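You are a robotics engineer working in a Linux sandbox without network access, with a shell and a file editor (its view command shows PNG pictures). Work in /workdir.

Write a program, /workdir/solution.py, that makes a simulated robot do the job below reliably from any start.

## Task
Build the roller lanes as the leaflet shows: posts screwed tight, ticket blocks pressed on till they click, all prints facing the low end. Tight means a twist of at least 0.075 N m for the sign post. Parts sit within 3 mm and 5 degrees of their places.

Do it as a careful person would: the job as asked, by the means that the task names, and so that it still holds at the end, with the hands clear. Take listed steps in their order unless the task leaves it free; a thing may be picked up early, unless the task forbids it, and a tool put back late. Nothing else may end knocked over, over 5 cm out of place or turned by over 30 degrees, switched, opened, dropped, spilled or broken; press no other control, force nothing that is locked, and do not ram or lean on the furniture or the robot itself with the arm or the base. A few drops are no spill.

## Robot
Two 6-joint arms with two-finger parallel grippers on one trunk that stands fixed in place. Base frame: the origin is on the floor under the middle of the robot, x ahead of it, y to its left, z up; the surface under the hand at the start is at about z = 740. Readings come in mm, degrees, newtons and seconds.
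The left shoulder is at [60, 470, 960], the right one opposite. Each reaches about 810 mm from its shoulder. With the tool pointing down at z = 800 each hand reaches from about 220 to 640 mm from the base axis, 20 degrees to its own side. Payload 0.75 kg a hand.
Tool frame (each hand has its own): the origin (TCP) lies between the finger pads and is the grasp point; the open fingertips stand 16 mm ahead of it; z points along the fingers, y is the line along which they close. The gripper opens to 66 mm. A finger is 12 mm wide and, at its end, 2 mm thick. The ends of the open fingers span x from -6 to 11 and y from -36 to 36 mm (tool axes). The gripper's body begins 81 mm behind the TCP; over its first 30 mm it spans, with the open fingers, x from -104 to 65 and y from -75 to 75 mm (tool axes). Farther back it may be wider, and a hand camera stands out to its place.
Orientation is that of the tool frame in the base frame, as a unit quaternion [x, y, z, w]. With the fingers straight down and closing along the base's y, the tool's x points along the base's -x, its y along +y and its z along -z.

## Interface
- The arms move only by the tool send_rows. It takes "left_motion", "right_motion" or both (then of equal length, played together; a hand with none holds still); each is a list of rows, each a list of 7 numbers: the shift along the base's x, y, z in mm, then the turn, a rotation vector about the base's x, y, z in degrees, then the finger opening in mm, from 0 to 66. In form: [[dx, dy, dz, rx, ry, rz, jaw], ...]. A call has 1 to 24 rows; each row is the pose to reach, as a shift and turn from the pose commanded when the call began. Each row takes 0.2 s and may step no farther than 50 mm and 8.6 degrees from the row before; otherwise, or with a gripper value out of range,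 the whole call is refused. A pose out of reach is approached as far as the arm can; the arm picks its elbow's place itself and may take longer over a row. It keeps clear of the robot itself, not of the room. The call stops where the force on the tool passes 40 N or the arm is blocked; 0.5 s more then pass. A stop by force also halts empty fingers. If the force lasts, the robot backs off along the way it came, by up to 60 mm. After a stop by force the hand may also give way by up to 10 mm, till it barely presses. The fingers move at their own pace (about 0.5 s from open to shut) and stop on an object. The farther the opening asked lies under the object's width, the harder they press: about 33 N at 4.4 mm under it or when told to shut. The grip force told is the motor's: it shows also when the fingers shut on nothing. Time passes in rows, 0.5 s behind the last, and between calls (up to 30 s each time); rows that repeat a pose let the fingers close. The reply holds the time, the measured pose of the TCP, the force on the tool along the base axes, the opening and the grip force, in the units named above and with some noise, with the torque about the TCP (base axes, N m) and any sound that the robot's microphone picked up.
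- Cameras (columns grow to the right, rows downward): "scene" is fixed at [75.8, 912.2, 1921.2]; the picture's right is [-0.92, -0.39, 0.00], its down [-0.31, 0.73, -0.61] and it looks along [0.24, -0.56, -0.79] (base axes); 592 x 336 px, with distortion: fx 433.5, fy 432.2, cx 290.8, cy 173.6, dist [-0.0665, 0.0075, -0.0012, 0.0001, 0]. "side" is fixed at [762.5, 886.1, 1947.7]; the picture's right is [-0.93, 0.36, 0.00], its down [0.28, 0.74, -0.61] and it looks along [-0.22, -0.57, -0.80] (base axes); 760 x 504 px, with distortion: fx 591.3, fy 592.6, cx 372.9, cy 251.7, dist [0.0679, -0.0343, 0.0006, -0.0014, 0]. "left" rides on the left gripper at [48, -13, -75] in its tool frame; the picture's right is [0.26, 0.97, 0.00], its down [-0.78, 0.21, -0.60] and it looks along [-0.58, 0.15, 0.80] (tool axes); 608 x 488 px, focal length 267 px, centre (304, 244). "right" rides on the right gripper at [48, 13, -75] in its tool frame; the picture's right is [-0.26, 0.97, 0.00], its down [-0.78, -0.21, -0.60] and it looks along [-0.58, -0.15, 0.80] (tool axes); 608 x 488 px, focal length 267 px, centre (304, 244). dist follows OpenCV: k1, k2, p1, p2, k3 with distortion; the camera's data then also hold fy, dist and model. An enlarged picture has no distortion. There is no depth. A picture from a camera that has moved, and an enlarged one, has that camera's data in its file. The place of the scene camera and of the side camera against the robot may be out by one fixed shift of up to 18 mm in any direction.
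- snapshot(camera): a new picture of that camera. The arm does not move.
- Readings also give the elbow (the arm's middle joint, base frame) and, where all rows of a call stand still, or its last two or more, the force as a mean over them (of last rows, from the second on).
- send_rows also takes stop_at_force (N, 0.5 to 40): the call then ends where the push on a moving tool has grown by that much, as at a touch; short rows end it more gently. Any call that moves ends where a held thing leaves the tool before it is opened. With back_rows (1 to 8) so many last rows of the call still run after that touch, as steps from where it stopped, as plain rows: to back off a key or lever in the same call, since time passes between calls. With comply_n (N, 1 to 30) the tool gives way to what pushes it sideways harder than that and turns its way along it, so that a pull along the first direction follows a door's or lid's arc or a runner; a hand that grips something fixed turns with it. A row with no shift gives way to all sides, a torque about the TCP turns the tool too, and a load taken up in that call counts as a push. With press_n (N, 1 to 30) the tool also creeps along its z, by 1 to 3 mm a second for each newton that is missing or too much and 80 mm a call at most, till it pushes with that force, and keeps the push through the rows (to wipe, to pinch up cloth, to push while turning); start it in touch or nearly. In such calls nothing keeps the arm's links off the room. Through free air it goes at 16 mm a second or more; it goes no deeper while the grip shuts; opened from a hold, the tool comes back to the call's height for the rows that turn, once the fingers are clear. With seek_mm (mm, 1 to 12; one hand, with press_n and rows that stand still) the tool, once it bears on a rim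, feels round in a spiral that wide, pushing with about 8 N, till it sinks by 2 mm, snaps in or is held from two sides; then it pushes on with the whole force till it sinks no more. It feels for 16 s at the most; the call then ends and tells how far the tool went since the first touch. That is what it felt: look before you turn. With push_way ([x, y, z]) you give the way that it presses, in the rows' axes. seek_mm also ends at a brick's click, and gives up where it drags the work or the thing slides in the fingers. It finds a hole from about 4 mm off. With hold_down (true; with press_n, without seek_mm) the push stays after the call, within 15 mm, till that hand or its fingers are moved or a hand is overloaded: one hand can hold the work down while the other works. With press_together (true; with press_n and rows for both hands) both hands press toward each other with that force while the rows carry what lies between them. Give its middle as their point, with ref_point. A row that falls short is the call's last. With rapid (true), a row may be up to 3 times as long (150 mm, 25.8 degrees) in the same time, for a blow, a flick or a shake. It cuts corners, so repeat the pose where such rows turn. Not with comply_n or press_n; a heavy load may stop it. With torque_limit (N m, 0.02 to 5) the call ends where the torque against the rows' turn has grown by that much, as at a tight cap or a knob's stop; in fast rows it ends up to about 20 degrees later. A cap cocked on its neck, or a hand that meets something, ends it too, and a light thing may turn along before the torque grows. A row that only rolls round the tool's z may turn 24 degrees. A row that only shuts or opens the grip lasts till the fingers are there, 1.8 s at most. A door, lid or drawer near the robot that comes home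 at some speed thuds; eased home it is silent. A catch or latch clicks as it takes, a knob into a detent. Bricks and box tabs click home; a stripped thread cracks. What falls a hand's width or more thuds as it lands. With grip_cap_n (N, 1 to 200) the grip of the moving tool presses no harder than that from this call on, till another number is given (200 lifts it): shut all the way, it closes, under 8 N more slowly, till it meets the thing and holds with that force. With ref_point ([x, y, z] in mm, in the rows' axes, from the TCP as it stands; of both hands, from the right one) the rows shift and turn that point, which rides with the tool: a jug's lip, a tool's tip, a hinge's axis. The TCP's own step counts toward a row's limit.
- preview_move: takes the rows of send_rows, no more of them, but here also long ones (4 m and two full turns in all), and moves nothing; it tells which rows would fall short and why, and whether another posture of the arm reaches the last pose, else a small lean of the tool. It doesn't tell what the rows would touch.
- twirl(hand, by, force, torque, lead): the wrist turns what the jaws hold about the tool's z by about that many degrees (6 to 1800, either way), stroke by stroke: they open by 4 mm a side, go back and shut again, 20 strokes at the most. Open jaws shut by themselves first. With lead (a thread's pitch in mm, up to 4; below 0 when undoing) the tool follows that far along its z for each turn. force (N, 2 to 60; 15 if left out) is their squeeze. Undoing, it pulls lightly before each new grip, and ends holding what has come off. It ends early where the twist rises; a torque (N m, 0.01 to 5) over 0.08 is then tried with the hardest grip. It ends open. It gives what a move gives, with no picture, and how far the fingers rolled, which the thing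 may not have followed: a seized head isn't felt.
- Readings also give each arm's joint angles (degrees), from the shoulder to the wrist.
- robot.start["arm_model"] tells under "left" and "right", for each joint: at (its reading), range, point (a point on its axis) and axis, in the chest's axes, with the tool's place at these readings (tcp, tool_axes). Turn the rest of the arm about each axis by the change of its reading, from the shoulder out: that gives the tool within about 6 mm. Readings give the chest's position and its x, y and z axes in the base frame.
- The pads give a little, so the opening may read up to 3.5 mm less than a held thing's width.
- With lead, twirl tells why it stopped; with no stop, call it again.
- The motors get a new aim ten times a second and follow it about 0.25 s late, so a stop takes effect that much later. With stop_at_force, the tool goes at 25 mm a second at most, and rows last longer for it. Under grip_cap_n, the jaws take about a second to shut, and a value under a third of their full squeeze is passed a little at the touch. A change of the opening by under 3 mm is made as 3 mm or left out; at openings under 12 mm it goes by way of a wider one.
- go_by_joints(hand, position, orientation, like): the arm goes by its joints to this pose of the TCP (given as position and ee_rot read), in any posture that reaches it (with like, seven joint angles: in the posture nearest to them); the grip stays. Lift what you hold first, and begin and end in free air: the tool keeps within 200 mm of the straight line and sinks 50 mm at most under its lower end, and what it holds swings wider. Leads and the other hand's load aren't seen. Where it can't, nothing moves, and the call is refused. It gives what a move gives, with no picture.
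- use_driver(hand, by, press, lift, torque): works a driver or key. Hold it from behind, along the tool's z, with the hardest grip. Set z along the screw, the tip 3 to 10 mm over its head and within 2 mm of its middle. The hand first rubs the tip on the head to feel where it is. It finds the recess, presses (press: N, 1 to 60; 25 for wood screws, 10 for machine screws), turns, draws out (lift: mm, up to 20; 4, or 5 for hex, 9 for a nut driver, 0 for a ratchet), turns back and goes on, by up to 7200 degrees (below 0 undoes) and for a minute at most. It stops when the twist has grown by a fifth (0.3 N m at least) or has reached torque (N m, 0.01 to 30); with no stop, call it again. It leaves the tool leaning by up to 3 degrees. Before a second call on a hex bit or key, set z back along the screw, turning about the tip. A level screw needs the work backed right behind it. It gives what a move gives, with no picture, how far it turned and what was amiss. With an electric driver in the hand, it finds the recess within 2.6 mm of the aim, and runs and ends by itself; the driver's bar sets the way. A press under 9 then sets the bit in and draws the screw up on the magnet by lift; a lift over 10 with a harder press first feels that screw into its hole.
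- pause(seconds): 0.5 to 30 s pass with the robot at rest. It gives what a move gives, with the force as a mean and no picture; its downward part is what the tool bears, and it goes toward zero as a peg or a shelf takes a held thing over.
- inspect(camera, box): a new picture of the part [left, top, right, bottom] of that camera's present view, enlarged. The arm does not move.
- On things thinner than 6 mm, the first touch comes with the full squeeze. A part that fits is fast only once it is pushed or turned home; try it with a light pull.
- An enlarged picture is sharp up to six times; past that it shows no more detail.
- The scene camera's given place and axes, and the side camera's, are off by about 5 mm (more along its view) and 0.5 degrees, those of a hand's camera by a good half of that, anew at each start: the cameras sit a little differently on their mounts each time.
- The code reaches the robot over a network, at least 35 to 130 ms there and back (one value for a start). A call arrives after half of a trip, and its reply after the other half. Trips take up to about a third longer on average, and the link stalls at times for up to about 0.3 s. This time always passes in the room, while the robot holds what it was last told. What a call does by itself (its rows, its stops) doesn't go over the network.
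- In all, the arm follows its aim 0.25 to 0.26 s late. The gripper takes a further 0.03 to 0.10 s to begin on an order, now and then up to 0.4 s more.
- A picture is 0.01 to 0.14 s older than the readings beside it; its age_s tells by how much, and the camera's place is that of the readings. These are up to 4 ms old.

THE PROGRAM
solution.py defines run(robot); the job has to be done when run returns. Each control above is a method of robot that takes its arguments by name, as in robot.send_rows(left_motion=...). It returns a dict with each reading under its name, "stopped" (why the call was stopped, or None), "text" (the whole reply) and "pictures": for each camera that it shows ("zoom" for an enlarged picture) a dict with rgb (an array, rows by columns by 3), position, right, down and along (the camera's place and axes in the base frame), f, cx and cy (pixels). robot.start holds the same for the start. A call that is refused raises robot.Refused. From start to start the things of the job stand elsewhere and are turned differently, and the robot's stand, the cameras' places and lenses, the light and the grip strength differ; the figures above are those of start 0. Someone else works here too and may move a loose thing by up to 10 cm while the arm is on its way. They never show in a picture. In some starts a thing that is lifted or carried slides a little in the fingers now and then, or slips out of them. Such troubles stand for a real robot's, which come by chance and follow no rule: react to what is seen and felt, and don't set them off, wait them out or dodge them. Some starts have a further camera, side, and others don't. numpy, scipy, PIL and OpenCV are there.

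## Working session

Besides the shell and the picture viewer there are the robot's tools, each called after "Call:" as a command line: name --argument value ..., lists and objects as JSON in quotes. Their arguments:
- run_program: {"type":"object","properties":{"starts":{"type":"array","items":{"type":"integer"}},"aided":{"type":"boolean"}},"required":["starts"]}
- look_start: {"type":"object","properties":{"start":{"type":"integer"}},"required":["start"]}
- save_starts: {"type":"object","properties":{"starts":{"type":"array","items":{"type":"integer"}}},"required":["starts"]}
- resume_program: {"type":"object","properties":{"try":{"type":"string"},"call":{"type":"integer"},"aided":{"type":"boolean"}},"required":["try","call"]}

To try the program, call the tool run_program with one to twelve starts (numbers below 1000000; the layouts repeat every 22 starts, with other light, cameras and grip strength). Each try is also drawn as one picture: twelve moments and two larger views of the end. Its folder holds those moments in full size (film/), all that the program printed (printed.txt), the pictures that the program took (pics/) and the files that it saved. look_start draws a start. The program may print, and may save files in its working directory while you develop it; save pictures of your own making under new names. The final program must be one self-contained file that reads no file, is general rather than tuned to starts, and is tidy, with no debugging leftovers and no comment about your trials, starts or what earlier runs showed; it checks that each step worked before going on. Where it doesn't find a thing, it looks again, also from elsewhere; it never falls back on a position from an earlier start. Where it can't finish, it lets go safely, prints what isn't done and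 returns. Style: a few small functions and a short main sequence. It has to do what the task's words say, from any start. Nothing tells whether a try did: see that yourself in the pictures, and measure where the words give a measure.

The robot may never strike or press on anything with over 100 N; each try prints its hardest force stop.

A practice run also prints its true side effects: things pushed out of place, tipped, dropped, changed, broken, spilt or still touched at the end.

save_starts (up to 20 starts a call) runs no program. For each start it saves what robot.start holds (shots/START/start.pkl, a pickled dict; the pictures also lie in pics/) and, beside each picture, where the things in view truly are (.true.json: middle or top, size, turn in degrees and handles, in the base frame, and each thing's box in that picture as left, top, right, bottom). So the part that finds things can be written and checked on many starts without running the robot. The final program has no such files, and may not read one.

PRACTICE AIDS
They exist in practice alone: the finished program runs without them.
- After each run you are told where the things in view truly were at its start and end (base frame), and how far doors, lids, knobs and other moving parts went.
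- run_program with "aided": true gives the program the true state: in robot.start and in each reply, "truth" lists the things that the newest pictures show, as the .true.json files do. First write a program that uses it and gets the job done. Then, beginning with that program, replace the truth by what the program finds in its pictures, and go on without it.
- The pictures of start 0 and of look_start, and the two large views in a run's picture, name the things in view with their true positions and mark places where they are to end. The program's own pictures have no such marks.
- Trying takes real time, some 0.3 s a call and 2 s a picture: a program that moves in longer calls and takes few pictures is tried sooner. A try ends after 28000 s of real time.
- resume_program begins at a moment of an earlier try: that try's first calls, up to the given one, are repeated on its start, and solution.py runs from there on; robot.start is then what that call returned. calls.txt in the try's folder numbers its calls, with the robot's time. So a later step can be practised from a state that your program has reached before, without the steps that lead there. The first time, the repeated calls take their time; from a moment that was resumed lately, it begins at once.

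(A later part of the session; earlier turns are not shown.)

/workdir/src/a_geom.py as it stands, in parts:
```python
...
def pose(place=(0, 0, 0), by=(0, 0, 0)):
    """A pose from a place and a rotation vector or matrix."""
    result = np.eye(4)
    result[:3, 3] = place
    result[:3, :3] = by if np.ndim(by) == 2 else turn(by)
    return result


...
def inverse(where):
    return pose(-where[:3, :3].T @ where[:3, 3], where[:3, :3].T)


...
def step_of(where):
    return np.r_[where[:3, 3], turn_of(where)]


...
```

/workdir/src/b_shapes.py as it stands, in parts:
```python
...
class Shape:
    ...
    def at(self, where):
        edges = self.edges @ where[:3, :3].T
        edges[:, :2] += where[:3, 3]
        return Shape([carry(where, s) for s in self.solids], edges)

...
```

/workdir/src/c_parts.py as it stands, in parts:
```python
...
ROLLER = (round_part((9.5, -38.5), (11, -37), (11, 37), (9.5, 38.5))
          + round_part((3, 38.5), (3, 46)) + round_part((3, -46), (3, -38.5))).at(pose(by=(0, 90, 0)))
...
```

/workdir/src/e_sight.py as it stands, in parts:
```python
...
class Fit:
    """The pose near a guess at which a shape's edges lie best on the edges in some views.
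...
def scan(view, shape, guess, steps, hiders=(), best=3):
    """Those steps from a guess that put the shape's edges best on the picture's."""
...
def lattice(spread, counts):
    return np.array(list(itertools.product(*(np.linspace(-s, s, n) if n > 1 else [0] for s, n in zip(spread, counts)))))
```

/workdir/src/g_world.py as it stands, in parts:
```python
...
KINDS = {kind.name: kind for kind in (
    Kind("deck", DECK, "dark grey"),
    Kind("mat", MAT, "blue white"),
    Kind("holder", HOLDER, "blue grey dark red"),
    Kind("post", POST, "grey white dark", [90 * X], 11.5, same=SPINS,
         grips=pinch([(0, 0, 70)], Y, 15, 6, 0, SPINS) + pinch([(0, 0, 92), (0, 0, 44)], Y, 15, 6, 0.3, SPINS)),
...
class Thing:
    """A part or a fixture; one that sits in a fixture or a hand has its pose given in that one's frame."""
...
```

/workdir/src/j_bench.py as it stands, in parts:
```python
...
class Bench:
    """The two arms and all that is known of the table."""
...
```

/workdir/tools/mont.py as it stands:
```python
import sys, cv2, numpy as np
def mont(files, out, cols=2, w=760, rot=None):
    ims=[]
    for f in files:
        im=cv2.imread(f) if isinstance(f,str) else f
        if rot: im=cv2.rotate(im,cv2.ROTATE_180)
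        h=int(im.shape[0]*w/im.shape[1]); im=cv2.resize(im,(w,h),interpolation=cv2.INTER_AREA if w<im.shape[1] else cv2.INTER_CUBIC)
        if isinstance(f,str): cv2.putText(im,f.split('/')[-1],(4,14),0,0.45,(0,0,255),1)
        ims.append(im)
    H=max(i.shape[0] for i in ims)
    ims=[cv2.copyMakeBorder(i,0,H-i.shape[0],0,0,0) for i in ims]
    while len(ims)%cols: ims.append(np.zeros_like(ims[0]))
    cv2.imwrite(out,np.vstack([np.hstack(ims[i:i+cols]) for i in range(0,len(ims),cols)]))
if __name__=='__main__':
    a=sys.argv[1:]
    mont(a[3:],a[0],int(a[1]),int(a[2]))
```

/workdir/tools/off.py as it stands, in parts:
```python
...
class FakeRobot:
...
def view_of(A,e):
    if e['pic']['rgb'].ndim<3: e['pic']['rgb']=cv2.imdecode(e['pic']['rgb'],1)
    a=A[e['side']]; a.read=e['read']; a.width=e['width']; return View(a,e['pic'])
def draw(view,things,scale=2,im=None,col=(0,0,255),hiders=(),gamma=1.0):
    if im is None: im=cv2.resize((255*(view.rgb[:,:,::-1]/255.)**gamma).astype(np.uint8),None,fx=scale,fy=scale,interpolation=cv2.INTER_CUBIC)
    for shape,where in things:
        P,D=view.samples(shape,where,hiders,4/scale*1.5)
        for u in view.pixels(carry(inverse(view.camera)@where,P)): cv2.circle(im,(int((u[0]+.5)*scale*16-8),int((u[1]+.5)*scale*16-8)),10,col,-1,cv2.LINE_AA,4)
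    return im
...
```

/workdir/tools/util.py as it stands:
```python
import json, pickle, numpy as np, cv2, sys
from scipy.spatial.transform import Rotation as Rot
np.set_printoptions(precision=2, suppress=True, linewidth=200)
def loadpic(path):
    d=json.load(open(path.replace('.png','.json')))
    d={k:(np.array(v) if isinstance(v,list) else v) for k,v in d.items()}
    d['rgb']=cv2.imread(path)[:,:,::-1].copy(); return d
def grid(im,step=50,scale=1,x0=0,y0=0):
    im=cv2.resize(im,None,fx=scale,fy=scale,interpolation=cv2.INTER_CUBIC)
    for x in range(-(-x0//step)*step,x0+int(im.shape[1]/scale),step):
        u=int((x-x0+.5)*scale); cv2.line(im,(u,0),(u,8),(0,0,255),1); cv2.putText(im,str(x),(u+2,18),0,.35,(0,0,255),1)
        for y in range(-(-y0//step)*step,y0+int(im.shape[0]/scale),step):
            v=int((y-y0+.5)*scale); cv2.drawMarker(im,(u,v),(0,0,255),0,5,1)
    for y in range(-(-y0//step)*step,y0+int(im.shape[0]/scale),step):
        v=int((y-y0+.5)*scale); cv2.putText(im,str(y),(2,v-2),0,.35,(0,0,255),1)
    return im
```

View /workdir/tmp/m.jpg

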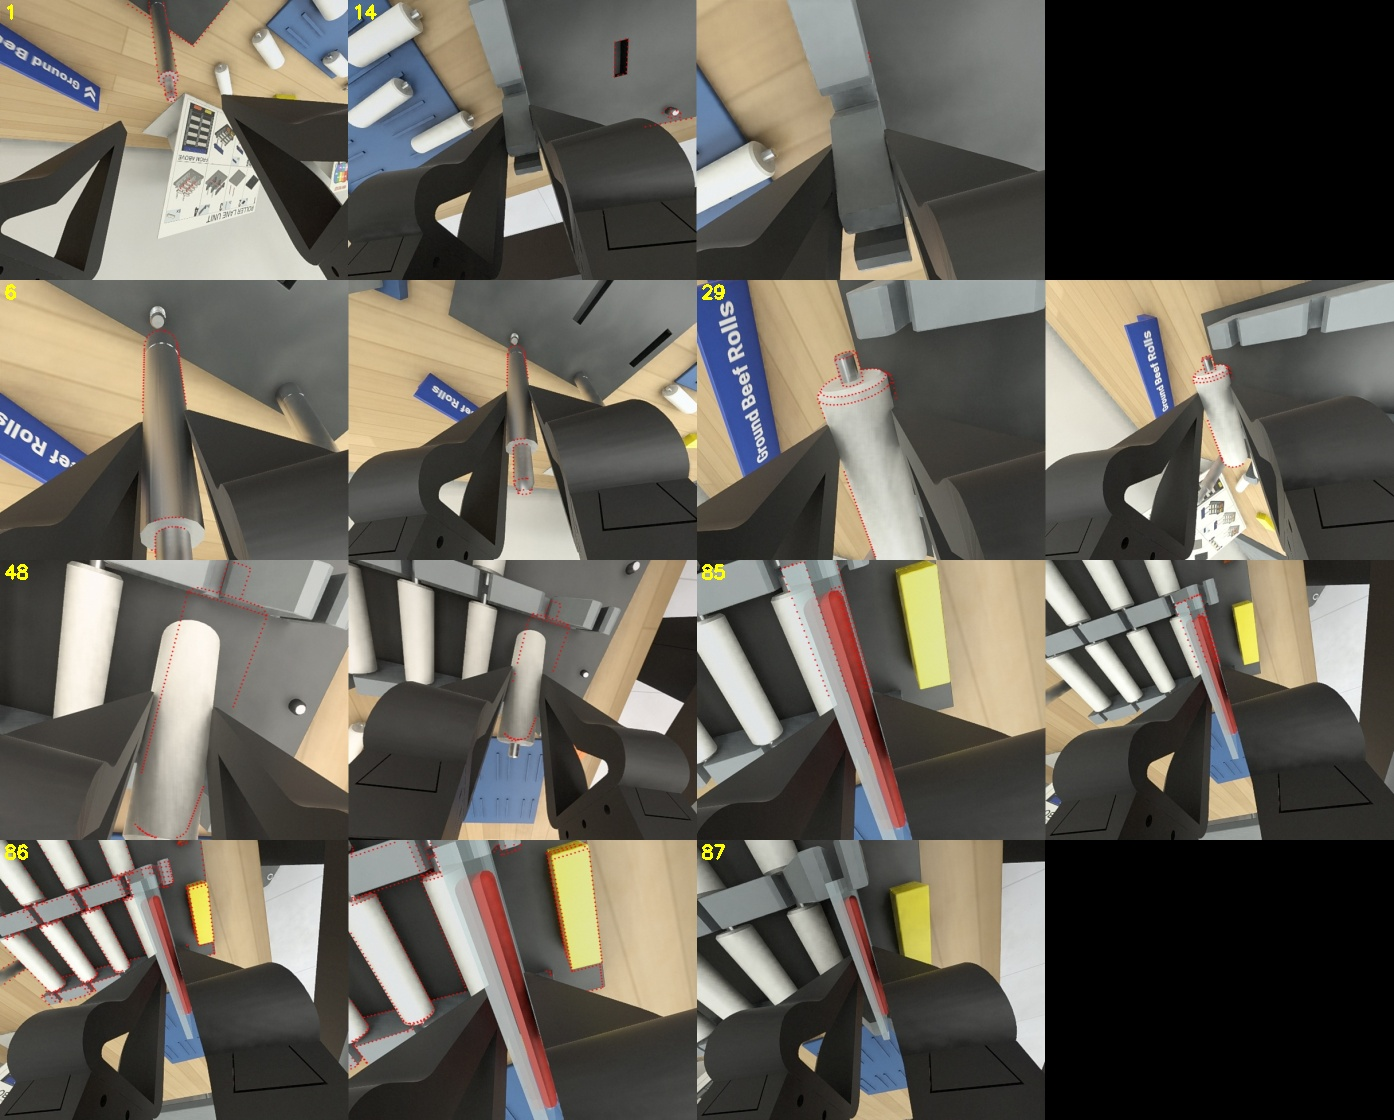

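```bash
cd /workdir/tools && cat > lr.py <<'EOF'
from off import *
import off
def load(run,start='*'):
    d=glob.glob('/workdir/runs/%03d_start%s'%(run,start))[0]; s=int(d.split('start')[-1]); B=Bench(FakeRobot(s%22 if s%22<20 else 0)); L=pickle.load(open(d+'/log.pkl','rb'))
    return d,B,L
def restore(B,d):
    d=pickle.load(open(d,'rb'))
    for A,own in zip(B.arms,d['arms']): A.__dict__.update({k:v for k,v in own.items() if k not in('robot','reply')})
    B.__dict__.update({k:v for k,v in d['bench'].items() if k!='robot'}); B.things=[Thing(KINDS[n],None) for n,_,_ in d['things']]
    for t,(_,f,own) in zip(B.things,d['things']): t.__dict__.update(own); t.fixture=None if f is None else B.arms[f=='right'] if isinstance(f,str) else B.things[f]
def views(B,L,n):
    A=dict(zip(('left','right'),B.arms)); return [view_of(A,e) for e in L if e['kind']=='pic' and e['n']==n]
EOF
cat > t44.py <<'EOF'
from lr import *
d,B,L=load(28); restore(B,d+'/ck0745.pkl'); V=views(B,L,48); print(len(V))
local=inverse(pose((-4.72,0,12.37),(179.32,0,15.69))); shape=ROLLER.at(local); tool=V[0].tool
for spread,counts in (((10,0,6,0,14,0),(17,1,7,1,23,1)),((20,0,12,0,36,0),(21,1,13,1,25,1))):
  for v in V:
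    t0=time.time()
    for st in scan(v,shape,tool,lattice(spread,counts),(),4):
        f=Fit(V,shape,st,(3,.6,3,.8,4,.8),(10,6,4,3,2,2)); print(step_of(inverse(tool)@st),'->',step_of(inverse(tool)@f.place),'%.2f'%f.share,f.count)
    print(time.time()-t0)
V47=views(B,L,47); ims=[draw(v,[],1) for v in V47+V]
cv2.imwrite('../tmp/m.jpg',np.hstack([cv2.resize(i,(460,370)) for i in ims]))
EOF
python3 t44.py; grep -B8 "held roller 0.31" ../runs/028_start13/out.txt | cut -c1-150
```

```text
2
[  1.25  -0.     2.    -0.   -12.73  -0.  ] -> [  1.35  -0.78  -0.37   0.37 -11.23  -0.22] 0.32 85
[ 0.   -0.    4.   -0.   -8.91 -0.  ] -> [-0.02 -0.45  0.82  0.46 -6.13 -1.19] 0.30 85
[-0.   -0.   -2.   -0.   -3.82  0.  ] -> [-0.12 -0.88 -3.91  0.43 -0.59 -0.59] 0.40 107
[-1.25 -0.    4.    0.    0.    0.  ] -> [-0.39 -0.93 -2.24  0.4   0.37 -0.33] 0.33 93
0.19663166999816895
[ -6.25  -0.     6.    -0.   -11.45   0.  ] -> [ -6.98  -0.25   6.13   0.31 -10.59  -0.79] 0.28 70
[ 0.    0.   -4.   -0.   -1.27  0.  ] -> [-0.03 -0.88 -4.42  0.46 -0.92 -0.62] 0.39 103
[ -7.5   -0.     4.    -0.   -12.73  -0.  ] -> [ -4.3    0.07   4.65   0.3  -24.71  -1.17] 0.44 94
[-1.25 -0.    4.   -0.    1.27 -0.  ] -> [-0.37 -0.88 -2.53  0.41  0.73 -0.54] 0.36 100
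0.17722773551940918
[  0.   0.   8.  -0. -36.  -0.] -> [  1.34  -0.41   5.65   0.06 -37.78   0.2 ] 0.57 119
[ -4.  -0.  10.  -0. -27.  -0.] -> [ -1.75   0.04   8.57   0.24 -32.42  -0.71] 0.38 87
[ -2.  -0.  12.  -0. -33.   0.] -> [  0.52   0.     8.06  -0.   -36.98  -0.03] 0.44 98
[ -4.  -0.   8.  -0. -27.  -0.] -> [ -1.09  -0.08   7.01   0.24 -33.33  -0.5 ] 0.50 105
0.23139619827270508
[ -2.  -0.   6.  -0. -30.   0.] -> [  0.16  -0.25   5.64   0.19 -35.4   -0.15] 0.55 114
[  0.   0.   8.  -0. -36.  -0.] -> [  1.34  -0.41   5.65   0.06 -37.78   0.2 ] 0.57 119
[  0.  -0.   2.  -0. -33.   0.] -> [  0.89  -0.36   3.35   0.2  -36.1   -0.07] 0.59 118
[ -6.  -0.  10.  -0. -21.  -0.] -> [ -3.98  -0.11   8.68   0.22 -27.51  -0.46] 0.40 88
0.211259126663208
== call 745 clock 1385.0 real 1084 roller
plan roller [532.51 156.35 750.74] 1.9 left [0 0] [ -4.72   0.    12.37 179.32   0.    15.69]
  part roller 0.91 83 [ 0.64  2.38 -0.69  0.18 -0.95 -0.03] [0.12 0.09 0.59 1.47 1.02 0.2 ]
    [s047]
  at grip [-2.52  0.69 -1.71]
  shut F [-6.6  4.6  3.5] M [-0.16, 0.08, 0.01] w 20.4 32.6  
  lifted F [ 6.8 -3.3 -5.9] M [-0.13, -0.17, 0.05] w 20.4 32.6  
insert left 0.4
  held roller 0.31 93 [ 0.6  -0.33 -5.98  0.05  1.43  0.34] [0.05 0.19 0.29 0.75 0.5  0.2 ]
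```

View /workdir/tmp/m.jpg

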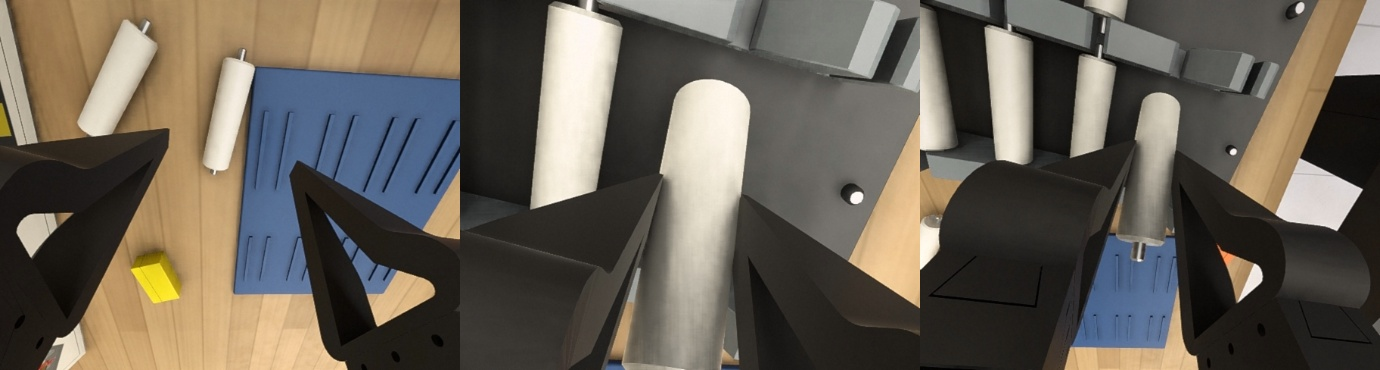

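```bash
cd /workdir && ls && wc -l src/*.py dev/common.py && cat build.sh && cat src/a_geom.py src/b_shapes.py src/c_parts.py
```

```text
bak
build.sh
dev
pics
runs
shots
solution.py
src
start0
tmp
tools
  101 src/a_geom.py
   97 src/b_shapes.py
   38 src/c_parts.py
  210 src/d_arm.py
  174 src/e_sight.py
   27 src/f_calib.py
  143 src/g_world.py
  100 src/h_find.py
  159 src/i_plan.py
  220 src/j_bench.py
  188 src/k_skills.py
  191 src/l_fasten.py
   73 src/m_main.py
   78 dev/common.py
 1799 total
#!/bin/bash
cd /workdir
cat src/*.py "$@" > solution.py
python3 -m py_compile solution.py && rm -rf __pycache__
"""Builds the roller lane unit with two soft arms, guided by the hand cameras.

Lengths are in mm, angles in degrees, poses are 4x4 matrices in the base frame.
"""
import itertools
from collections import namedtuple
from contextlib import suppress
from functools import cached_property, lru_cache

import cv2
import numpy as np
from scipy.optimize import least_squares
from scipy.spatial import ConvexHull
from scipy.spatial.transform import Rotation

TABLE = 740.0
X, Y, Z = np.eye(3)
UP = Z


class Trouble(Exception):
    """A step did not work out."""


# ---------------------------------------------------------------- geometry

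def turn(vector):
    return Rotation.from_rotvec(np.radians(vector)).as_matrix()


def turn_of(matrix):
    return np.degrees(Rotation.from_matrix(matrix[..., :3, :3]).as_rotvec())


def pose(place=(0, 0, 0), by=(0, 0, 0)):
    """A pose from a place and a rotation vector or matrix."""
    result = np.eye(4)
    result[:3, 3] = place
    result[:3, :3] = by if np.ndim(by) == 2 else turn(by)
    return result


def flat(x, y, z, yaw=0.0):
    return pose((x, y, z), (0, 0, yaw))


def yaw_of(where):
    return np.degrees(np.arctan2(where[1, 0], where[0, 0]))


def inverse(where):
    return pose(-where[:3, :3].T @ where[:3, 3], where[:3, :3].T)


def carry(where, points):
    return np.asarray(points, float) @ where[:3, :3].T + where[:3, 3]


def shifted(where, by):
    return pose(where[:3, 3] + by, where[:3, :3])


def backed(tool, by):
    return tool @ pose((0, 0, -by))


def step_of(where):
    return np.r_[where[:3, 3], turn_of(where)]


def stepped(where, step):
    return where @ pose(step[:3], step[3:])


def between(a, b, share):
    return pose(a[:3, 3] + share * (b[:3, 3] - a[:3, 3]), turn(share * turn_of(b @ inverse(a))) @ a[:3, :3])


def length(vector):
    return np.linalg.norm(vector, axis=-1)


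def unit(vector):
    return np.asarray(vector) / np.maximum(length(vector), 1e-9)[..., None]


def angle(a, b):
    return np.degrees(np.arccos(np.clip(unit(a) @ unit(b), -1, 1)))


def about(point, vector):
    """A turn about an axis through a point, to put in front of a pose."""
    return pose(point, vector) @ pose(-np.asarray(point, float))


def pointing(place, heading, lean=0.0, toward=0.0):
    """A tool pose: fingers down, camera looking along heading, fingers leaning toward a bearing."""
    upright = turn((0, 0, heading)) @ np.diag([-1.0, 1.0, -1.0])
    return pose(place, turn(turn((0, 0, toward)) @ [0, -lean, 0]) @ upright)




# ---------------------------------------------------------------- shapes

class Shape:
    """Convex solids that hide and block, and the edges that a camera sees on them.

    An edge is two ends and two face normals; with normals it shows only as an outline.
    """

    def __init__(self, solids=(), edges=()):
        self.solids, self.edges = [np.array(s, float) for s in solids], np.reshape(edges, (-1, 4, 3))

    def __add__(self, other):
        return Shape(self.solids + other.solids, np.vstack([self.edges, other.edges]))

    def at(self, where):
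        edges = self.edges @ where[:3, :3].T
        edges[:, :2] += where[:3, 3]
        return Shape([carry(where, s) for s in self.solids], edges)

    @cached_property
    def planes(self):
        faces = [np.unique(ConvexHull(s).equations.round(3), axis=0) for s in self.solids]
        planes = np.tile([0, 0, 0, -1e3], (len(faces), max(map(len, faces)), 1))
        for row, face in zip(planes, faces):
            row[:len(face)] = face
        return planes

    @cached_property
    def cloud(self):
        """Points along the ridges of the solids."""
        points = []
        for solid in self.solids:
            hull = ConvexHull(solid)
            for face, others in enumerate(hull.neighbors):
                for other in others[others > face]:
                    if hull.equations[face, :3] @ hull.equations[other, :3] < 0.999:
                        a, b = solid[np.intersect1d(hull.simplices[face], hull.simplices[other])]
                        points += list(np.linspace(a, b, int(length(b - a) / 7) + 2))
        return np.unique(np.round(points, 2), axis=0)

    def hides(self, eye, points):
        height = (self.planes[..., :3] @ eye + self.planes[..., 3])[..., None]
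        slope = self.planes[..., :3] @ (points - eye).T
        share = -height / np.where(abs(slope) < 1e-9, 1e-9, slope)
        enter = np.where(slope <= -1e-9, share, 0).max(1).clip(0)
        leave = np.where(slope > -1e-9, share, 1).min(1).clip(None, 1)
        return ((leave - enter) * length(points - eye) > 0.7).any(0)

    def distance(self, points):
        return (self.planes[..., :3] @ points.T + self.planes[..., 3:]).max(1).min(0)


def lines(pairs):
    return Shape(edges=[(a, b, (0, 0, 0), (0, 0, 0)) for a, b in pairs])


def loop(points):
    return lines(zip(points, np.roll(points, -1, axis=0)))


def corners(xs, ys, zs):
    return np.array(list(itertools.product(xs, ys, zs)), float)


def rectangle(xs, ys, z):
    return loop(corners(xs, ys, [z])[[0, 1, 3, 2]])


def box(xs, ys, zs):
    points = corners(xs, ys, zs)
    return (Shape([points]) + rectangle(xs, ys, zs[0]) + rectangle(xs, ys, zs[1])
            + lines(zip(points[::2], points[1::2])))


def ring(radius, z, sides=24, first=0.0):
    turns = 2 * np.pi * (np.arange(sides) + first) / sides
    return np.c_[radius * np.cos(turns), radius * np.sin(turns), np.full(sides, z)]


def round_part(*profile):
    """A convex body of revolution about z, from pairs of radius and height."""
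    shape = Shape([np.vstack([ring(r, z, 12) for r, z in profile])])
    for (r0, z0), (r1, z1) in zip(profile, profile[1:]):
        normals = [ring(z1 - z0, r0 - r1, first=half) for half in (-0.5, 0.5)]
        shape += Shape(edges=np.stack([ring(r0, z0), ring(r1, z1), *normals], 1))
    return sum((loop(ring(r, z)) for r, z in profile), shape)


def comb(half, top, floor):
    """A plate across x that stands on a floor, from the (y, z) points of its upper outline."""
    outline = [(top[0][0], floor), *top, (top[-1][0], floor)]
    sides = [np.insert(outline, 0, x, axis=1) for x in (-half, half)]
    strips = [[(x, y, z) for x in (-half, half) for y, high in pair for z in (floor, high)]
              for pair in zip(top, top[1:]) if pair[1][0] > pair[0][0]]
    return Shape(strips) + loop(sides[0]) + loop(sides[1]) + lines(zip(*sides))


# ---------------------------------------------------------------- the gripper and the parts

@lru_cache(maxsize=64)
def fingers(opening):
    tip = np.vstack([corners((-4, 10), (-1, 2.5), [17]), corners((-16, 21), (3, 22), [-40])])
    root = np.vstack([corners((-17, 26), (3, 25), (-42, -55)), corners((-17, 22), (4, 27), (-38, -72))])
    return Shape([(part + [0, opening / 2, 0]) * [1, side, 1] for part in (tip, root) for side in (-1, 1)])


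def rail_top():
    points = [(-105, 53), (-102.5, 55.5), (-99, 55.5), (-96.5, 53), (-96.5, 5), (-91.5, 5), (-91.5, 53),
              (-89, 55.5), (-83, 55.5)]
    for y, z in AXLES:
        points += [(y - 6, z + 13.5), (y - 3.5, z + 11), (y - 3.5, z - 3), (y + 3.5, z - 3), (y + 3.5, z + 11),
                   (y + 6, z + 13.5)]
    return points + [(102.5, 46.5), (105, 44)]


DECK_TOP, HOLDER_TOP = TABLE + 21.0, TABLE + 16.0
LANES, RAIL_LINES, STUD_LINE, PIN_LINE, STOP_LINE = (-48, 48), (-96, 0, 96), 126, -127, -94
AXLES = [(-60 + 48 * k, 18 + 5 * k) for k in range(4)]

STUD, PIN = round_part((4, 0), (4, 10.5), (3, 11.5)), round_part((4, 0), (4, 10), (2.5, 14))
DECK = sum([rectangle((x - 5.5, x + 5.5), ys, 0) for x in RAIL_LINES for ys in ((37.5, 82.5), (-79.5, -50.5))]
           + [peg.at(flat(x, y, 0)) for peg, y in ((STUD, STUD_LINE), (PIN, PIN_LINE)) for x in LANES],
           box((-112, 112), (-140, 140), (-18, 0)))
HOLDER = box((-20, 240), (-110, 110), (-16, 0))
MAT = box((-100, 100), (-125, 125), (0, 6))
RAIL = comb(8, rail_top(), 0)
POST = round_part((7.5, 0), (7.5, 100)) + round_part((4, 100), (4, 115.5), (2.5, 119))
STOP = box((-46, 46), (-2, 2), (0, 60)) + box((-39, 39), (-4.4, 4.4), (38.2, 45.8))
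ROLLER = (round_part((9.5, -38.5), (11, -37), (11, 37), (9.5, 38.5))
          + round_part((3, 38.5), (3, 46)) + round_part((3, -46), (3, -38.5))).at(pose(by=(0, 90, 0)))
BLOCK = box((-30, 30), (-9, 9), (0, 32)) + rectangle((-30, 30), (-9, 9), 10) + loop(ring(4.3, 0))
HEADER = sum([loop(ring(4.3, z) + [x, 0, 0]) for x in LANES for z in (0, 12)],
             box((-95, 95), (-14, -10), (0, 50)) + box((-95, 95), (-10, 10), (0, 12)))
```

```bash
cd /workdir && cat src/d_arm.py src/e_sight.py
```

```text
# ---------------------------------------------------------------- arms

ELBOW, FOREARM, HAND = np.array([59.55, 0.0, 300.0]), 300.0, 199.7
FRICTION = np.array([0.18, 1.1, 0.45, 0.15, 0.22, 0.2])
SOFTNESS = np.array([0.38, 0.38, 0.15, 0.9, 0.3, 0.9])
LOWEST, HIGHEST = np.array([-60, -60, 14, -115, 14, -172]), np.array([140, 68, 170, 115, 123, 172])
REACH = 603.0


def spin(axis, degrees):
    c, s = np.cos(np.radians(degrees)), np.sin(np.radians(degrees))
    return np.array([[c, 0, s], [0, 1, 0], [-s, 0, c]] if axis == "y" else [[c, -s, 0], [s, c, 0], [0, 0, 1]])


class Arm:
    """One arm: its kinematics, its calibration and moves that allow for sag and friction."""

    def __init__(self, robot, side):
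        self.robot, self.side = robot, side
        self.sign = 1 if side == "left" else -1
        self.shoulder = np.array([60.0, 470.0 * self.sign, 960.0])
        self.home = pointing((280, 470 * self.sign, 1060), 0)
        self.offsets, self.mount_error, self.mounts = np.zeros(6), np.zeros(6), []
        self.band, self.slack = FRICTION.copy(), np.array([0, -0.6, 0, 0, 0, 0.0])
        self.take(robot.start)
        self.aim = self.read + self.sag(self.read) + self.band * self.slack
        self.jaw, self.wood, self.snapped = 66.0, (0.2, -0.35, 5.07), False

    def chain(self, q):
        """The tool's pose, the joints' axes and points on them."""
        base = spin("z", -self.sign * q[0])
        elbow = self.shoulder + base @ spin("y", q[1]) @ ELBOW
        fore = base @ spin("y", q[1] + q[2])
        wrist = elbow + FOREARM * fore[:, 2]
        hand = fore @ spin("z", -self.sign * q[3]) @ spin("y", q[4])
        tool = pose(wrist + HAND * hand[:, 2], hand @ spin("z", -self.sign * q[5]))
        axes = [-self.sign * UP, base[:, 1], base[:, 1], -self.sign * fore[:, 2], hand[:, 1], -self.sign * hand[:, 2]]
        return tool, np.array(axes), np.array([self.shoulder, self.shoulder, elbow, wrist, wrist, wrist])

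    def forward(self, q):
        return self.chain(q)[0]

    def jacobian(self, q):
        tool, axes, points = self.chain(q)
        return np.vstack([np.radians(np.cross(axes, tool[:3, 3] - points).T), axes.T])

    def stretch(self, tool):
        return length(tool[..., :3, 3] - HAND * tool[..., :3, 2] - self.shoulder)

    def joints(self, tool):
        x, y, z = (tool[..., :3, 3] - HAND * tool[..., :3, 2] - self.shoulder).T
        upper, kink = length(ELBOW), np.arctan2(ELBOW[0], ELBOW[2])
        bend = np.arccos(np.clip((x * x + y * y + z * z - upper ** 2 - FOREARM ** 2) / (2 * upper * FOREARM), -1, 1))
        lift = np.arctan2(np.hypot(x, y), z) - np.arctan2(FOREARM * np.sin(bend), upper + FOREARM * np.cos(bend))
        bearing = np.arctan2(y, x)
        rest = Rotation.from_euler("YZ", -np.stack([lift + bend, bearing], -1)).as_matrix() @ tool[..., :3, :3]
        return np.degrees(np.stack([
            -self.sign * bearing, lift - kink, bend + kink, -self.sign * np.arctan2(rest[..., 1, 2], rest[..., 0, 2]),
            np.arccos(np.clip(rest[..., 2, 2], -1, 1)), -self.sign * np.arctan2(rest[..., 2, 1], -rest[..., 2, 0])], -1))

    def spare(self, tool):
        """How far a pose lies inside the arm's range, in mm of reach or degrees of a joint."""
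        q, stretch = self.joints(tool) - self.offsets, self.stretch(tool)
        return np.minimum(np.minimum(q - LOWEST, HIGHEST - q).min(-1), np.minimum(REACH - stretch, stretch - 200))

    def sag(self, q):
        _, _, points = self.chain(q)
        elbow, wrist = length(points[2:4, :2] - self.shoulder[:2])
        return np.array([0, -0.0028 * wrist - 0.0002 * elbow, -0.001 * (wrist - elbow), 0, 0, 0])

    def take(self, reply):
        self.reply, self.width = reply, reply[self.side + "_width"]
        self.force = np.array(reply[self.side + "_force"])
        q = np.delete(reply[self.side + "_joint angles"], 2)
        told = pose(reply[self.side + "_position"], Rotation.from_quat(reply[self.side + "_ee_rot"]).as_matrix())
        model, weight = self.forward(q), np.repeat([10.0, 14.0], 3)
        miss = np.r_[told[:3, 3] - model[:3, 3], turn_of(told @ inverse(model))]
        jac = self.jacobian(q) * weight[:, None]
        self.read = q + np.linalg.solve(jac.T @ jac + np.eye(6) / 0.04 ** 2, jac.T @ (miss * weight))

    @property
    def tool(self):
        return self.forward(self.read + self.offsets)

    place = tool

    @property
    def lens(self):
        """The camera's pose in the tool frame."""
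        told = np.mean(self.mounts[:12], axis=0)
        return stepped(pose(told[:3], told[3:]), self.mount_error)

    def rows(self, aims):
        """Takes as many joint aims off a list as one call can play, and gives their rows."""
        start = last = self.forward(self.aim)
        rows = []
        while aims and len(rows) < 22:
            self.aim = aims.pop(0)
            goal = self.forward(self.aim)
            parts = int(max(length(goal[:3, 3] - last[:3, 3]) / 48, length(turn_of(goal @ inverse(last))) / 8.3)) + 1
            for row in (between(last, goal, (k + 1) / parts) for k in range(parts)):
                rows.append(np.r_[row[:3, 3] - start[:3, 3], turn_of(row @ inverse(start)), self.jaw].tolist())
            last = goal
        return rows

    def heed(self, reply):
        self.take(reply)
        self.snapped |= "snap" in reply["text"]
        if reply["stopped"]:
            self.slack = np.zeros(6)
            self.aim = self.read + self.sag(self.read)
            raise Trouble("the %s arm was stopped: %s" % (self.side, reply["stopped"]))

    def send(self, aims):
        aims = list(aims)
        while aims:
            self.heed(self.robot.send_rows(**{self.side + "_motion": self.rows(aims)}))

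    def effort(self, q, force, point):
        """How far the joints' aims must lead for the hand to push with a force at a point of the tool."""
        tool, axes, points = self.chain(q)
        return SOFTNESS * (np.cross(axes, carry(tool, point) - points) @ force) / 1000

    def aims(self, path, push=None, point=(0, 0, 0)):
        """The aims that lead the arm along true joint angles, pushing with a force if one is given."""
        last, aims = self.read, []
        for q in path:
            q = q - self.offsets
            self.slack = np.clip(self.slack + (q - last) / 0.06, -1, 1)
            aims.append(q + self.sag(q) + self.band * self.slack + (0 if push is None else self.effort(q, push, point)))
            last = q
        return aims

    def follow(self, path, push=None, point=(0, 0, 0)):
        """Follows true joint angles; in free air the end reading corrects the account of the aim."""
        before = self.read
        self.send(self.aims(path, push, point))
        if push is None:
            loose = np.clip((self.aim - self.read - self.sag(self.read)) / self.band, -1, 1)
            self.slack = np.where((abs(self.read - before) > 0.12) & (abs(self.slack) > 0.99), self.slack, loose)
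            self.aim = self.read + self.sag(self.read) + self.band * self.slack

    def line(self, goal, pace=25.0, push=None, point=(0, 0, 0)):
        start = self.tool
        rows = max(length(goal[:3, 3] - start[:3, 3]) / pace, length(turn_of(goal @ inverse(start))) / 6)
        self.follow([self.joints(between(start, goal, s)) for s in eased(rows)], push, point)

    def swing(self, *goals, pace=35.0):
        """Goes through some poses, straight in its joints."""
        start, path = self.read + self.offsets, []
        for end in map(self.joints, goals):
            marks = [self.forward(q) for q in np.linspace(start, end, 6)]
            rows = sum(max(length(b[:3, 3] - a[:3, 3]) / pace, length(turn_of(b @ inverse(a))) / 7.5)
                       for a, b in zip(marks, marks[1:]))
            path += [start + s * (end - start) for s in eased(rows)]
            start = end
        self.follow(path)

    def miss(self, goal, point=(0, 0, 0)):
        return carry(goal, point) - carry(self.tool, point)

    def settle(self, goal, within=0.7, point=(0, 0, 0), tries=8):
        """Nudges the arm till a point that rides with the tool is at its goal."""
        for _ in range(tries):
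            if length(self.miss(goal, point)) < within and length(turn_of(goal @ inverse(self.tool))) < 0.8:
                return True
            self.follow([self.joints(goal)])
        return False

    def approach(self, goal, point=(0, 0, 0), within=0.5, tries=8, way=-UP):
        """Comes to a pose one way with all joints' play taken up, anew till a point of the tool is in line."""
        q = self.joints(goal)
        run = q - self.joints(shifted(goal, -9 * way))
        ways = np.where(run < 0, -1, 1)
        run = ways * np.maximum(abs(run), [0.5, 0.5, 0.8, 1, 1, 1])
        aim = q - self.offsets + self.sag(q)
        for n in range(tries):
            self.send([aim - share * run + self.band * ways * (1 if share < 1 else -1)
                       for share in (1, 1, 0.7, 0.4, 0.15, 0)])
            self.slack = 1.0 * ways
            miss = self.miss(goal, point)
            if length(np.cross(miss, way)) < within * (1 + n / 10) and abs(miss @ way) < 1.5:
                break
            aim = aim + (q - self.offsets - self.read) / (n + 1.5)

    def press(self, force, point=(0, 0, 0)):
        """Pushes with about this force from where the hand stands."""
        lead = self.effort(self.read, force, point)
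        aim = self.read + self.sag(self.read) + lead + self.band * np.clip(lead / 0.2, -1, 1)
        self.send(np.linspace(self.aim, aim, 5)[1:])

    def relax(self):
        self.slack = np.zeros(6)
        self.send(np.linspace(self.aim, self.read + self.sag(self.read), 3)[1:])

    def grip(self, jaw):
        if jaw != self.jaw:
            self.jaw = float(np.clip(jaw, 0, 66))
            self.send([self.aim] * (1 if jaw else 2))


def eased(rows):
    """Shares of a move, with a soft start and end."""
    if rows <= 0.3:
        return [1.0]
    count = int(np.ceil(rows)) + 2
    speed = np.minimum(np.minimum(np.arange(1, count + 1) / 2, np.arange(count, 0, -1) / 3), 1)
    return np.cumsum(speed) / speed.sum()




# ---------------------------------------------------------------- pictures

class View:
    """A picture from a hand camera, with the place that the arm's calibration gives it."""

    def __init__(self, arm, picture):
        self.arm, self.read, self.width, self.rgb = arm, arm.read, arm.width, picture["rgb"]
        self.focal, self.centre = picture["f"], np.array([picture["cx"], picture["cy"]]) - 0.5
        self.size = np.array(self.rgb.shape[1::-1])
        axes = Rotation.from_matrix(np.column_stack([picture[k] for k in ("right", "down", "along")]))
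        arm.mounts.append(step_of(inverse(arm.forward(arm.read)) @ pose(picture["position"], axes.as_matrix())))
        self.blind = fingers(self.width)
        self.smooth = cv2.GaussianBlur(self.rgb.astype(np.float32), (0, 0), 0.8)

    @property
    def tool(self):
        return self.arm.forward(self.read + self.arm.offsets)

    @property
    def camera(self):
        return self.tool @ self.arm.lens

    def pixels(self, points):
        """Where points given in the camera's frame show."""
        return points[..., :2] / np.maximum(points[..., 2:], 1.0) * self.focal + self.centre

    @cached_property
    def clear(self):
        """The pixels that the fingers, and what they hold, leave free."""
        mask = np.ones(self.size[::-1], np.uint8)
        for solid in self.blind.at(inverse(self.arm.lens)).solids:
            cv2.fillConvexPoly(mask, cv2.convexHull(self.pixels(solid).astype(np.int32)), 0)
        mask[[0, -1]] = mask[:, [0, -1]] = 0
        return cv2.erode(mask, np.ones((7, 7), np.uint8)) > 0

    def pick(self, image, pixels):
        column, row = np.moveaxis(np.clip(np.rint(pixels), 0, self.size - 1).astype(int), -1, 0)
        return image[row, column]

    def shows(self, points):
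        return (points[..., 2] > 15) & self.pick(self.clear, self.pixels(points))

    def samples(self, shape, where, hiders=(), step=5.0):
        """Points on a shape's edges that should show here, and the edges' directions."""
        local = inverse(self.camera) @ where
        eye = inverse(local)[:3, 3]
        a, b, one, other = shape.edges.transpose(1, 0, 2)
        live = ((a - eye) * one).sum(1) * ((a - eye) * other).sum(1) <= 0
        a, b = a[live], b[live]
        near, far = carry(local, a), carry(local, b)
        spans = length(np.cross(near, far)) / np.maximum(length(near + far) / 2, 60) ** 2 * self.focal
        ends = np.cumsum(spans)
        marks = np.arange(step / 2, ends[-1], step)
        edge = np.searchsorted(ends, marks)
        points = b[edge] + ((ends[edge] - marks) / spans[edge])[:, None] * (a - b)[edge]
        keep = self.shows(carry(local, points))
        for other_shape, other_place in [(shape, where), *hiders]:
            into = inverse(other_place) @ where
            keep[keep] = ~other_shape.hides(carry(into, eye), carry(into, points[keep]))
        return points[keep], unit(b - a)[edge][keep]

    def across(self, local, points, along):
        """The pixels of edge points and the edges' normals in the picture."""
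        at = self.pixels(carry(local, points))
        way = unit(self.pixels(carry(local, points + along)) - at)
        return at, way[:, ::-1] * [-1, 1]

    def nearest_edges(self, at, normal, reach):
        """For each pixel the best edge along its normal, and how plain that edge is."""
        steps = np.arange(-reach - 1.5, reach + 1.6, 0.5)
        spots = at[:, None] + steps[:, None] * normal[:, None]
        sideways = normal[:, None, ::-1] * [1.5, -1.5]
        colours = np.mean([cv2.remap(self.smooth, (spots + k * sideways).astype(np.float32), None, cv2.INTER_LINEAR,
                                     borderMode=cv2.BORDER_REPLICATE) for k in (-1, 0, 1)], axis=0)
        change = length(colours[:, 2:] - colours[:, :-2])
        before, middle, after = change[:, :-2], change[:, 1:-1], change[:, 2:]
        contrast = middle / (colours[:, 2:-2].mean(2) + 25)
        worth = ((middle >= before) & (middle > after) & (contrast > 0.035)) * np.sqrt(contrast.clip(0, 0.4))
        best = np.arange(len(at)), (worth * np.exp(-(steps[2:-2] / reach) ** 2)).argmax(1)
        bend = np.minimum(before[best] - 2 * middle[best] + after[best], -1e-6)
        shift = steps[2:-2][best[1]] + (0.25 * (before[best] - after[best]) / bend).clip(-0.5, 0.5)
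        return at + shift[:, None] * normal, (worth[best] > 0) * np.minimum(contrast[best] / 0.12, 1)

    @cached_property
    def colours(self):
        """Masks of the colours of the job, with the table's wood for a white balance."""
        logs = np.log(self.smooth + 4)
        red, blue = logs[..., 0] - logs[..., 1], logs[..., 2] - logs[..., 1]
        wooden = (abs(red - 0.2) < 0.15) & (abs(blue + 0.35) < 0.18) & (logs[..., 1] > 4.3)
        if wooden.mean() > 0.08:
            self.arm.wood = [np.median(x[wooden]) for x in (red, blue, logs[..., 1])]
        red, blue, light = red - self.arm.wood[0] + 0.2, blue - self.arm.wood[1] - 0.32, logs[..., 1] - self.arm.wood[2]
        plain = (abs(red + 0.02) < 0.12) & (abs(blue) < 0.13)
        masks = dict(wood=(abs(red - 0.2) < 0.12) & (abs(blue + 0.34) < 0.17), white=plain & (light > 0.1),
                     grey=plain & (abs(light + 0.25) < 0.5), dark=plain & (light < -0.5), blue=abs(blue - 0.4) < 0.2,
                     navy=blue > 0.62, yellow=(blue < -0.7) & (red < 0.2), orange=(blue < -0.5) & (red > 0.36),
                     red=(blue > -0.2) & (red > 0.3))
        for printed in ("navy", "yellow", "orange"):
            masks[printed] = cv2.morphologyEx(np.uint8(masks[printed]), cv2.MORPH_CLOSE, np.ones((21, 21))) > 0
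        return masks

    @cached_property
    def slopes(self):
        """The strongest colour change at each pixel, as a vector of length up to 1."""
        change = np.stack([cv2.Sobel(self.smooth, -1, 1 - k, k) / 8 for k in (0, 1)], -1)
        change = np.take_along_axis(change, length(change).argmax(2)[..., None, None], 2)[:, :, 0]
        contrast = length(change) / (self.smooth.mean(2) + 25)
        return unit(change) * ((contrast - 0.01) / 0.05).clip(0, 1)[..., None]


class Fit:
    """The pose near a guess at which a shape's edges lie best on the edges in some views.

    spread says how far off the guess may be, in mm and degrees along the shape's own axes.
    """

    def __init__(self, views, shape, guess, spread, reaches=(6, 4, 3, 2), hiders=()):
        self.place, self.share, self.count = guess, 0.0, 0
        self.knowledge = prior = np.diag(1 / np.square(spread, dtype=float))
        for reach in reaches:
            self.pairs = [p for p in (self.match(view, shape, hiders, reach) for view in views) if p]
            if not self.pairs:
                return
            for _ in range(4):
                miss, slope, plain = (np.concatenate(x) for x in zip(*(self.misses(*p) for p in self.pairs)))
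                weight = plain / (1 + (miss / (0.3 * reach)) ** 2) ** 2
                self.knowledge = slope.T * weight @ slope + prior
                pull = slope.T * weight @ miss - prior @ step_of(inverse(guess) @ self.place)
                self.place = stepped(self.place, np.linalg.solve(self.knowledge, pull))
            self.weight, self.count = weight, int(np.sum((plain > 0) & (abs(miss) < 1)))
            self.share = self.count / len(miss)

    def match(self, view, shape, hiders, reach):
        points, along = view.samples(shape, self.place, hiders)
        if len(points):
            at, normal = view.across(inverse(view.camera) @ self.place, points, along)
            return (view, points, normal, *view.nearest_edges(at, normal, reach))

    def misses(self, view, points, normal, found, plain):
        local = inverse(view.camera) @ self.place
        seen = carry(local, points)
        slope = np.c_[normal, -(normal * seen[:, :2]).sum(1) / seen[:, 2]] * view.focal / seen[:, 2:] @ local[:3, :3]
        return ((found - view.pixels(seen)) * normal).sum(1), np.c_[slope, np.radians(np.cross(points, slope))], plain

    @property
    def doubt(self):
        return np.sqrt(np.diag(np.linalg.inv(self.knowledge)))


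def scan(view, shape, guess, steps, hiders=(), best=3):
    """Those steps from a guess that put the shape's edges best on the picture's."""
    points, along = view.samples(shape, guess, hiders)
    if len(points) < 8:
        return []
    points, along = (x[::len(points) // 150 + 1] for x in (points, along))
    local = inverse(view.camera) @ guess
    turns = local[:3, :3] @ turn(steps[:, 3:])
    seen = points @ turns.transpose(0, 2, 1) + carry(local, steps[:, :3])[:, None]
    at = view.pixels(seen)
    way = unit(view.pixels(seen + along @ turns.transpose(0, 2, 1)) - at)
    slope = view.pick(view.slopes, at)
    agree = abs(way[..., 0] * slope[..., 1] - way[..., 1] * slope[..., 0]) - abs((way * slope).sum(2))
    score, found = (agree * view.pick(view.clear, at)).mean(1), []
    for _ in range(best):
        k = score.argmax()
        found.append(stepped(guess, steps[k]))
        score[length(at - at[k]).mean(1) < 3] = -1
    return found


def lattice(spread, counts):
    return np.array(list(itertools.product(*(np.linspace(-s, s, n) if n > 1 else [0] for s, n in zip(spread, counts)))))
```

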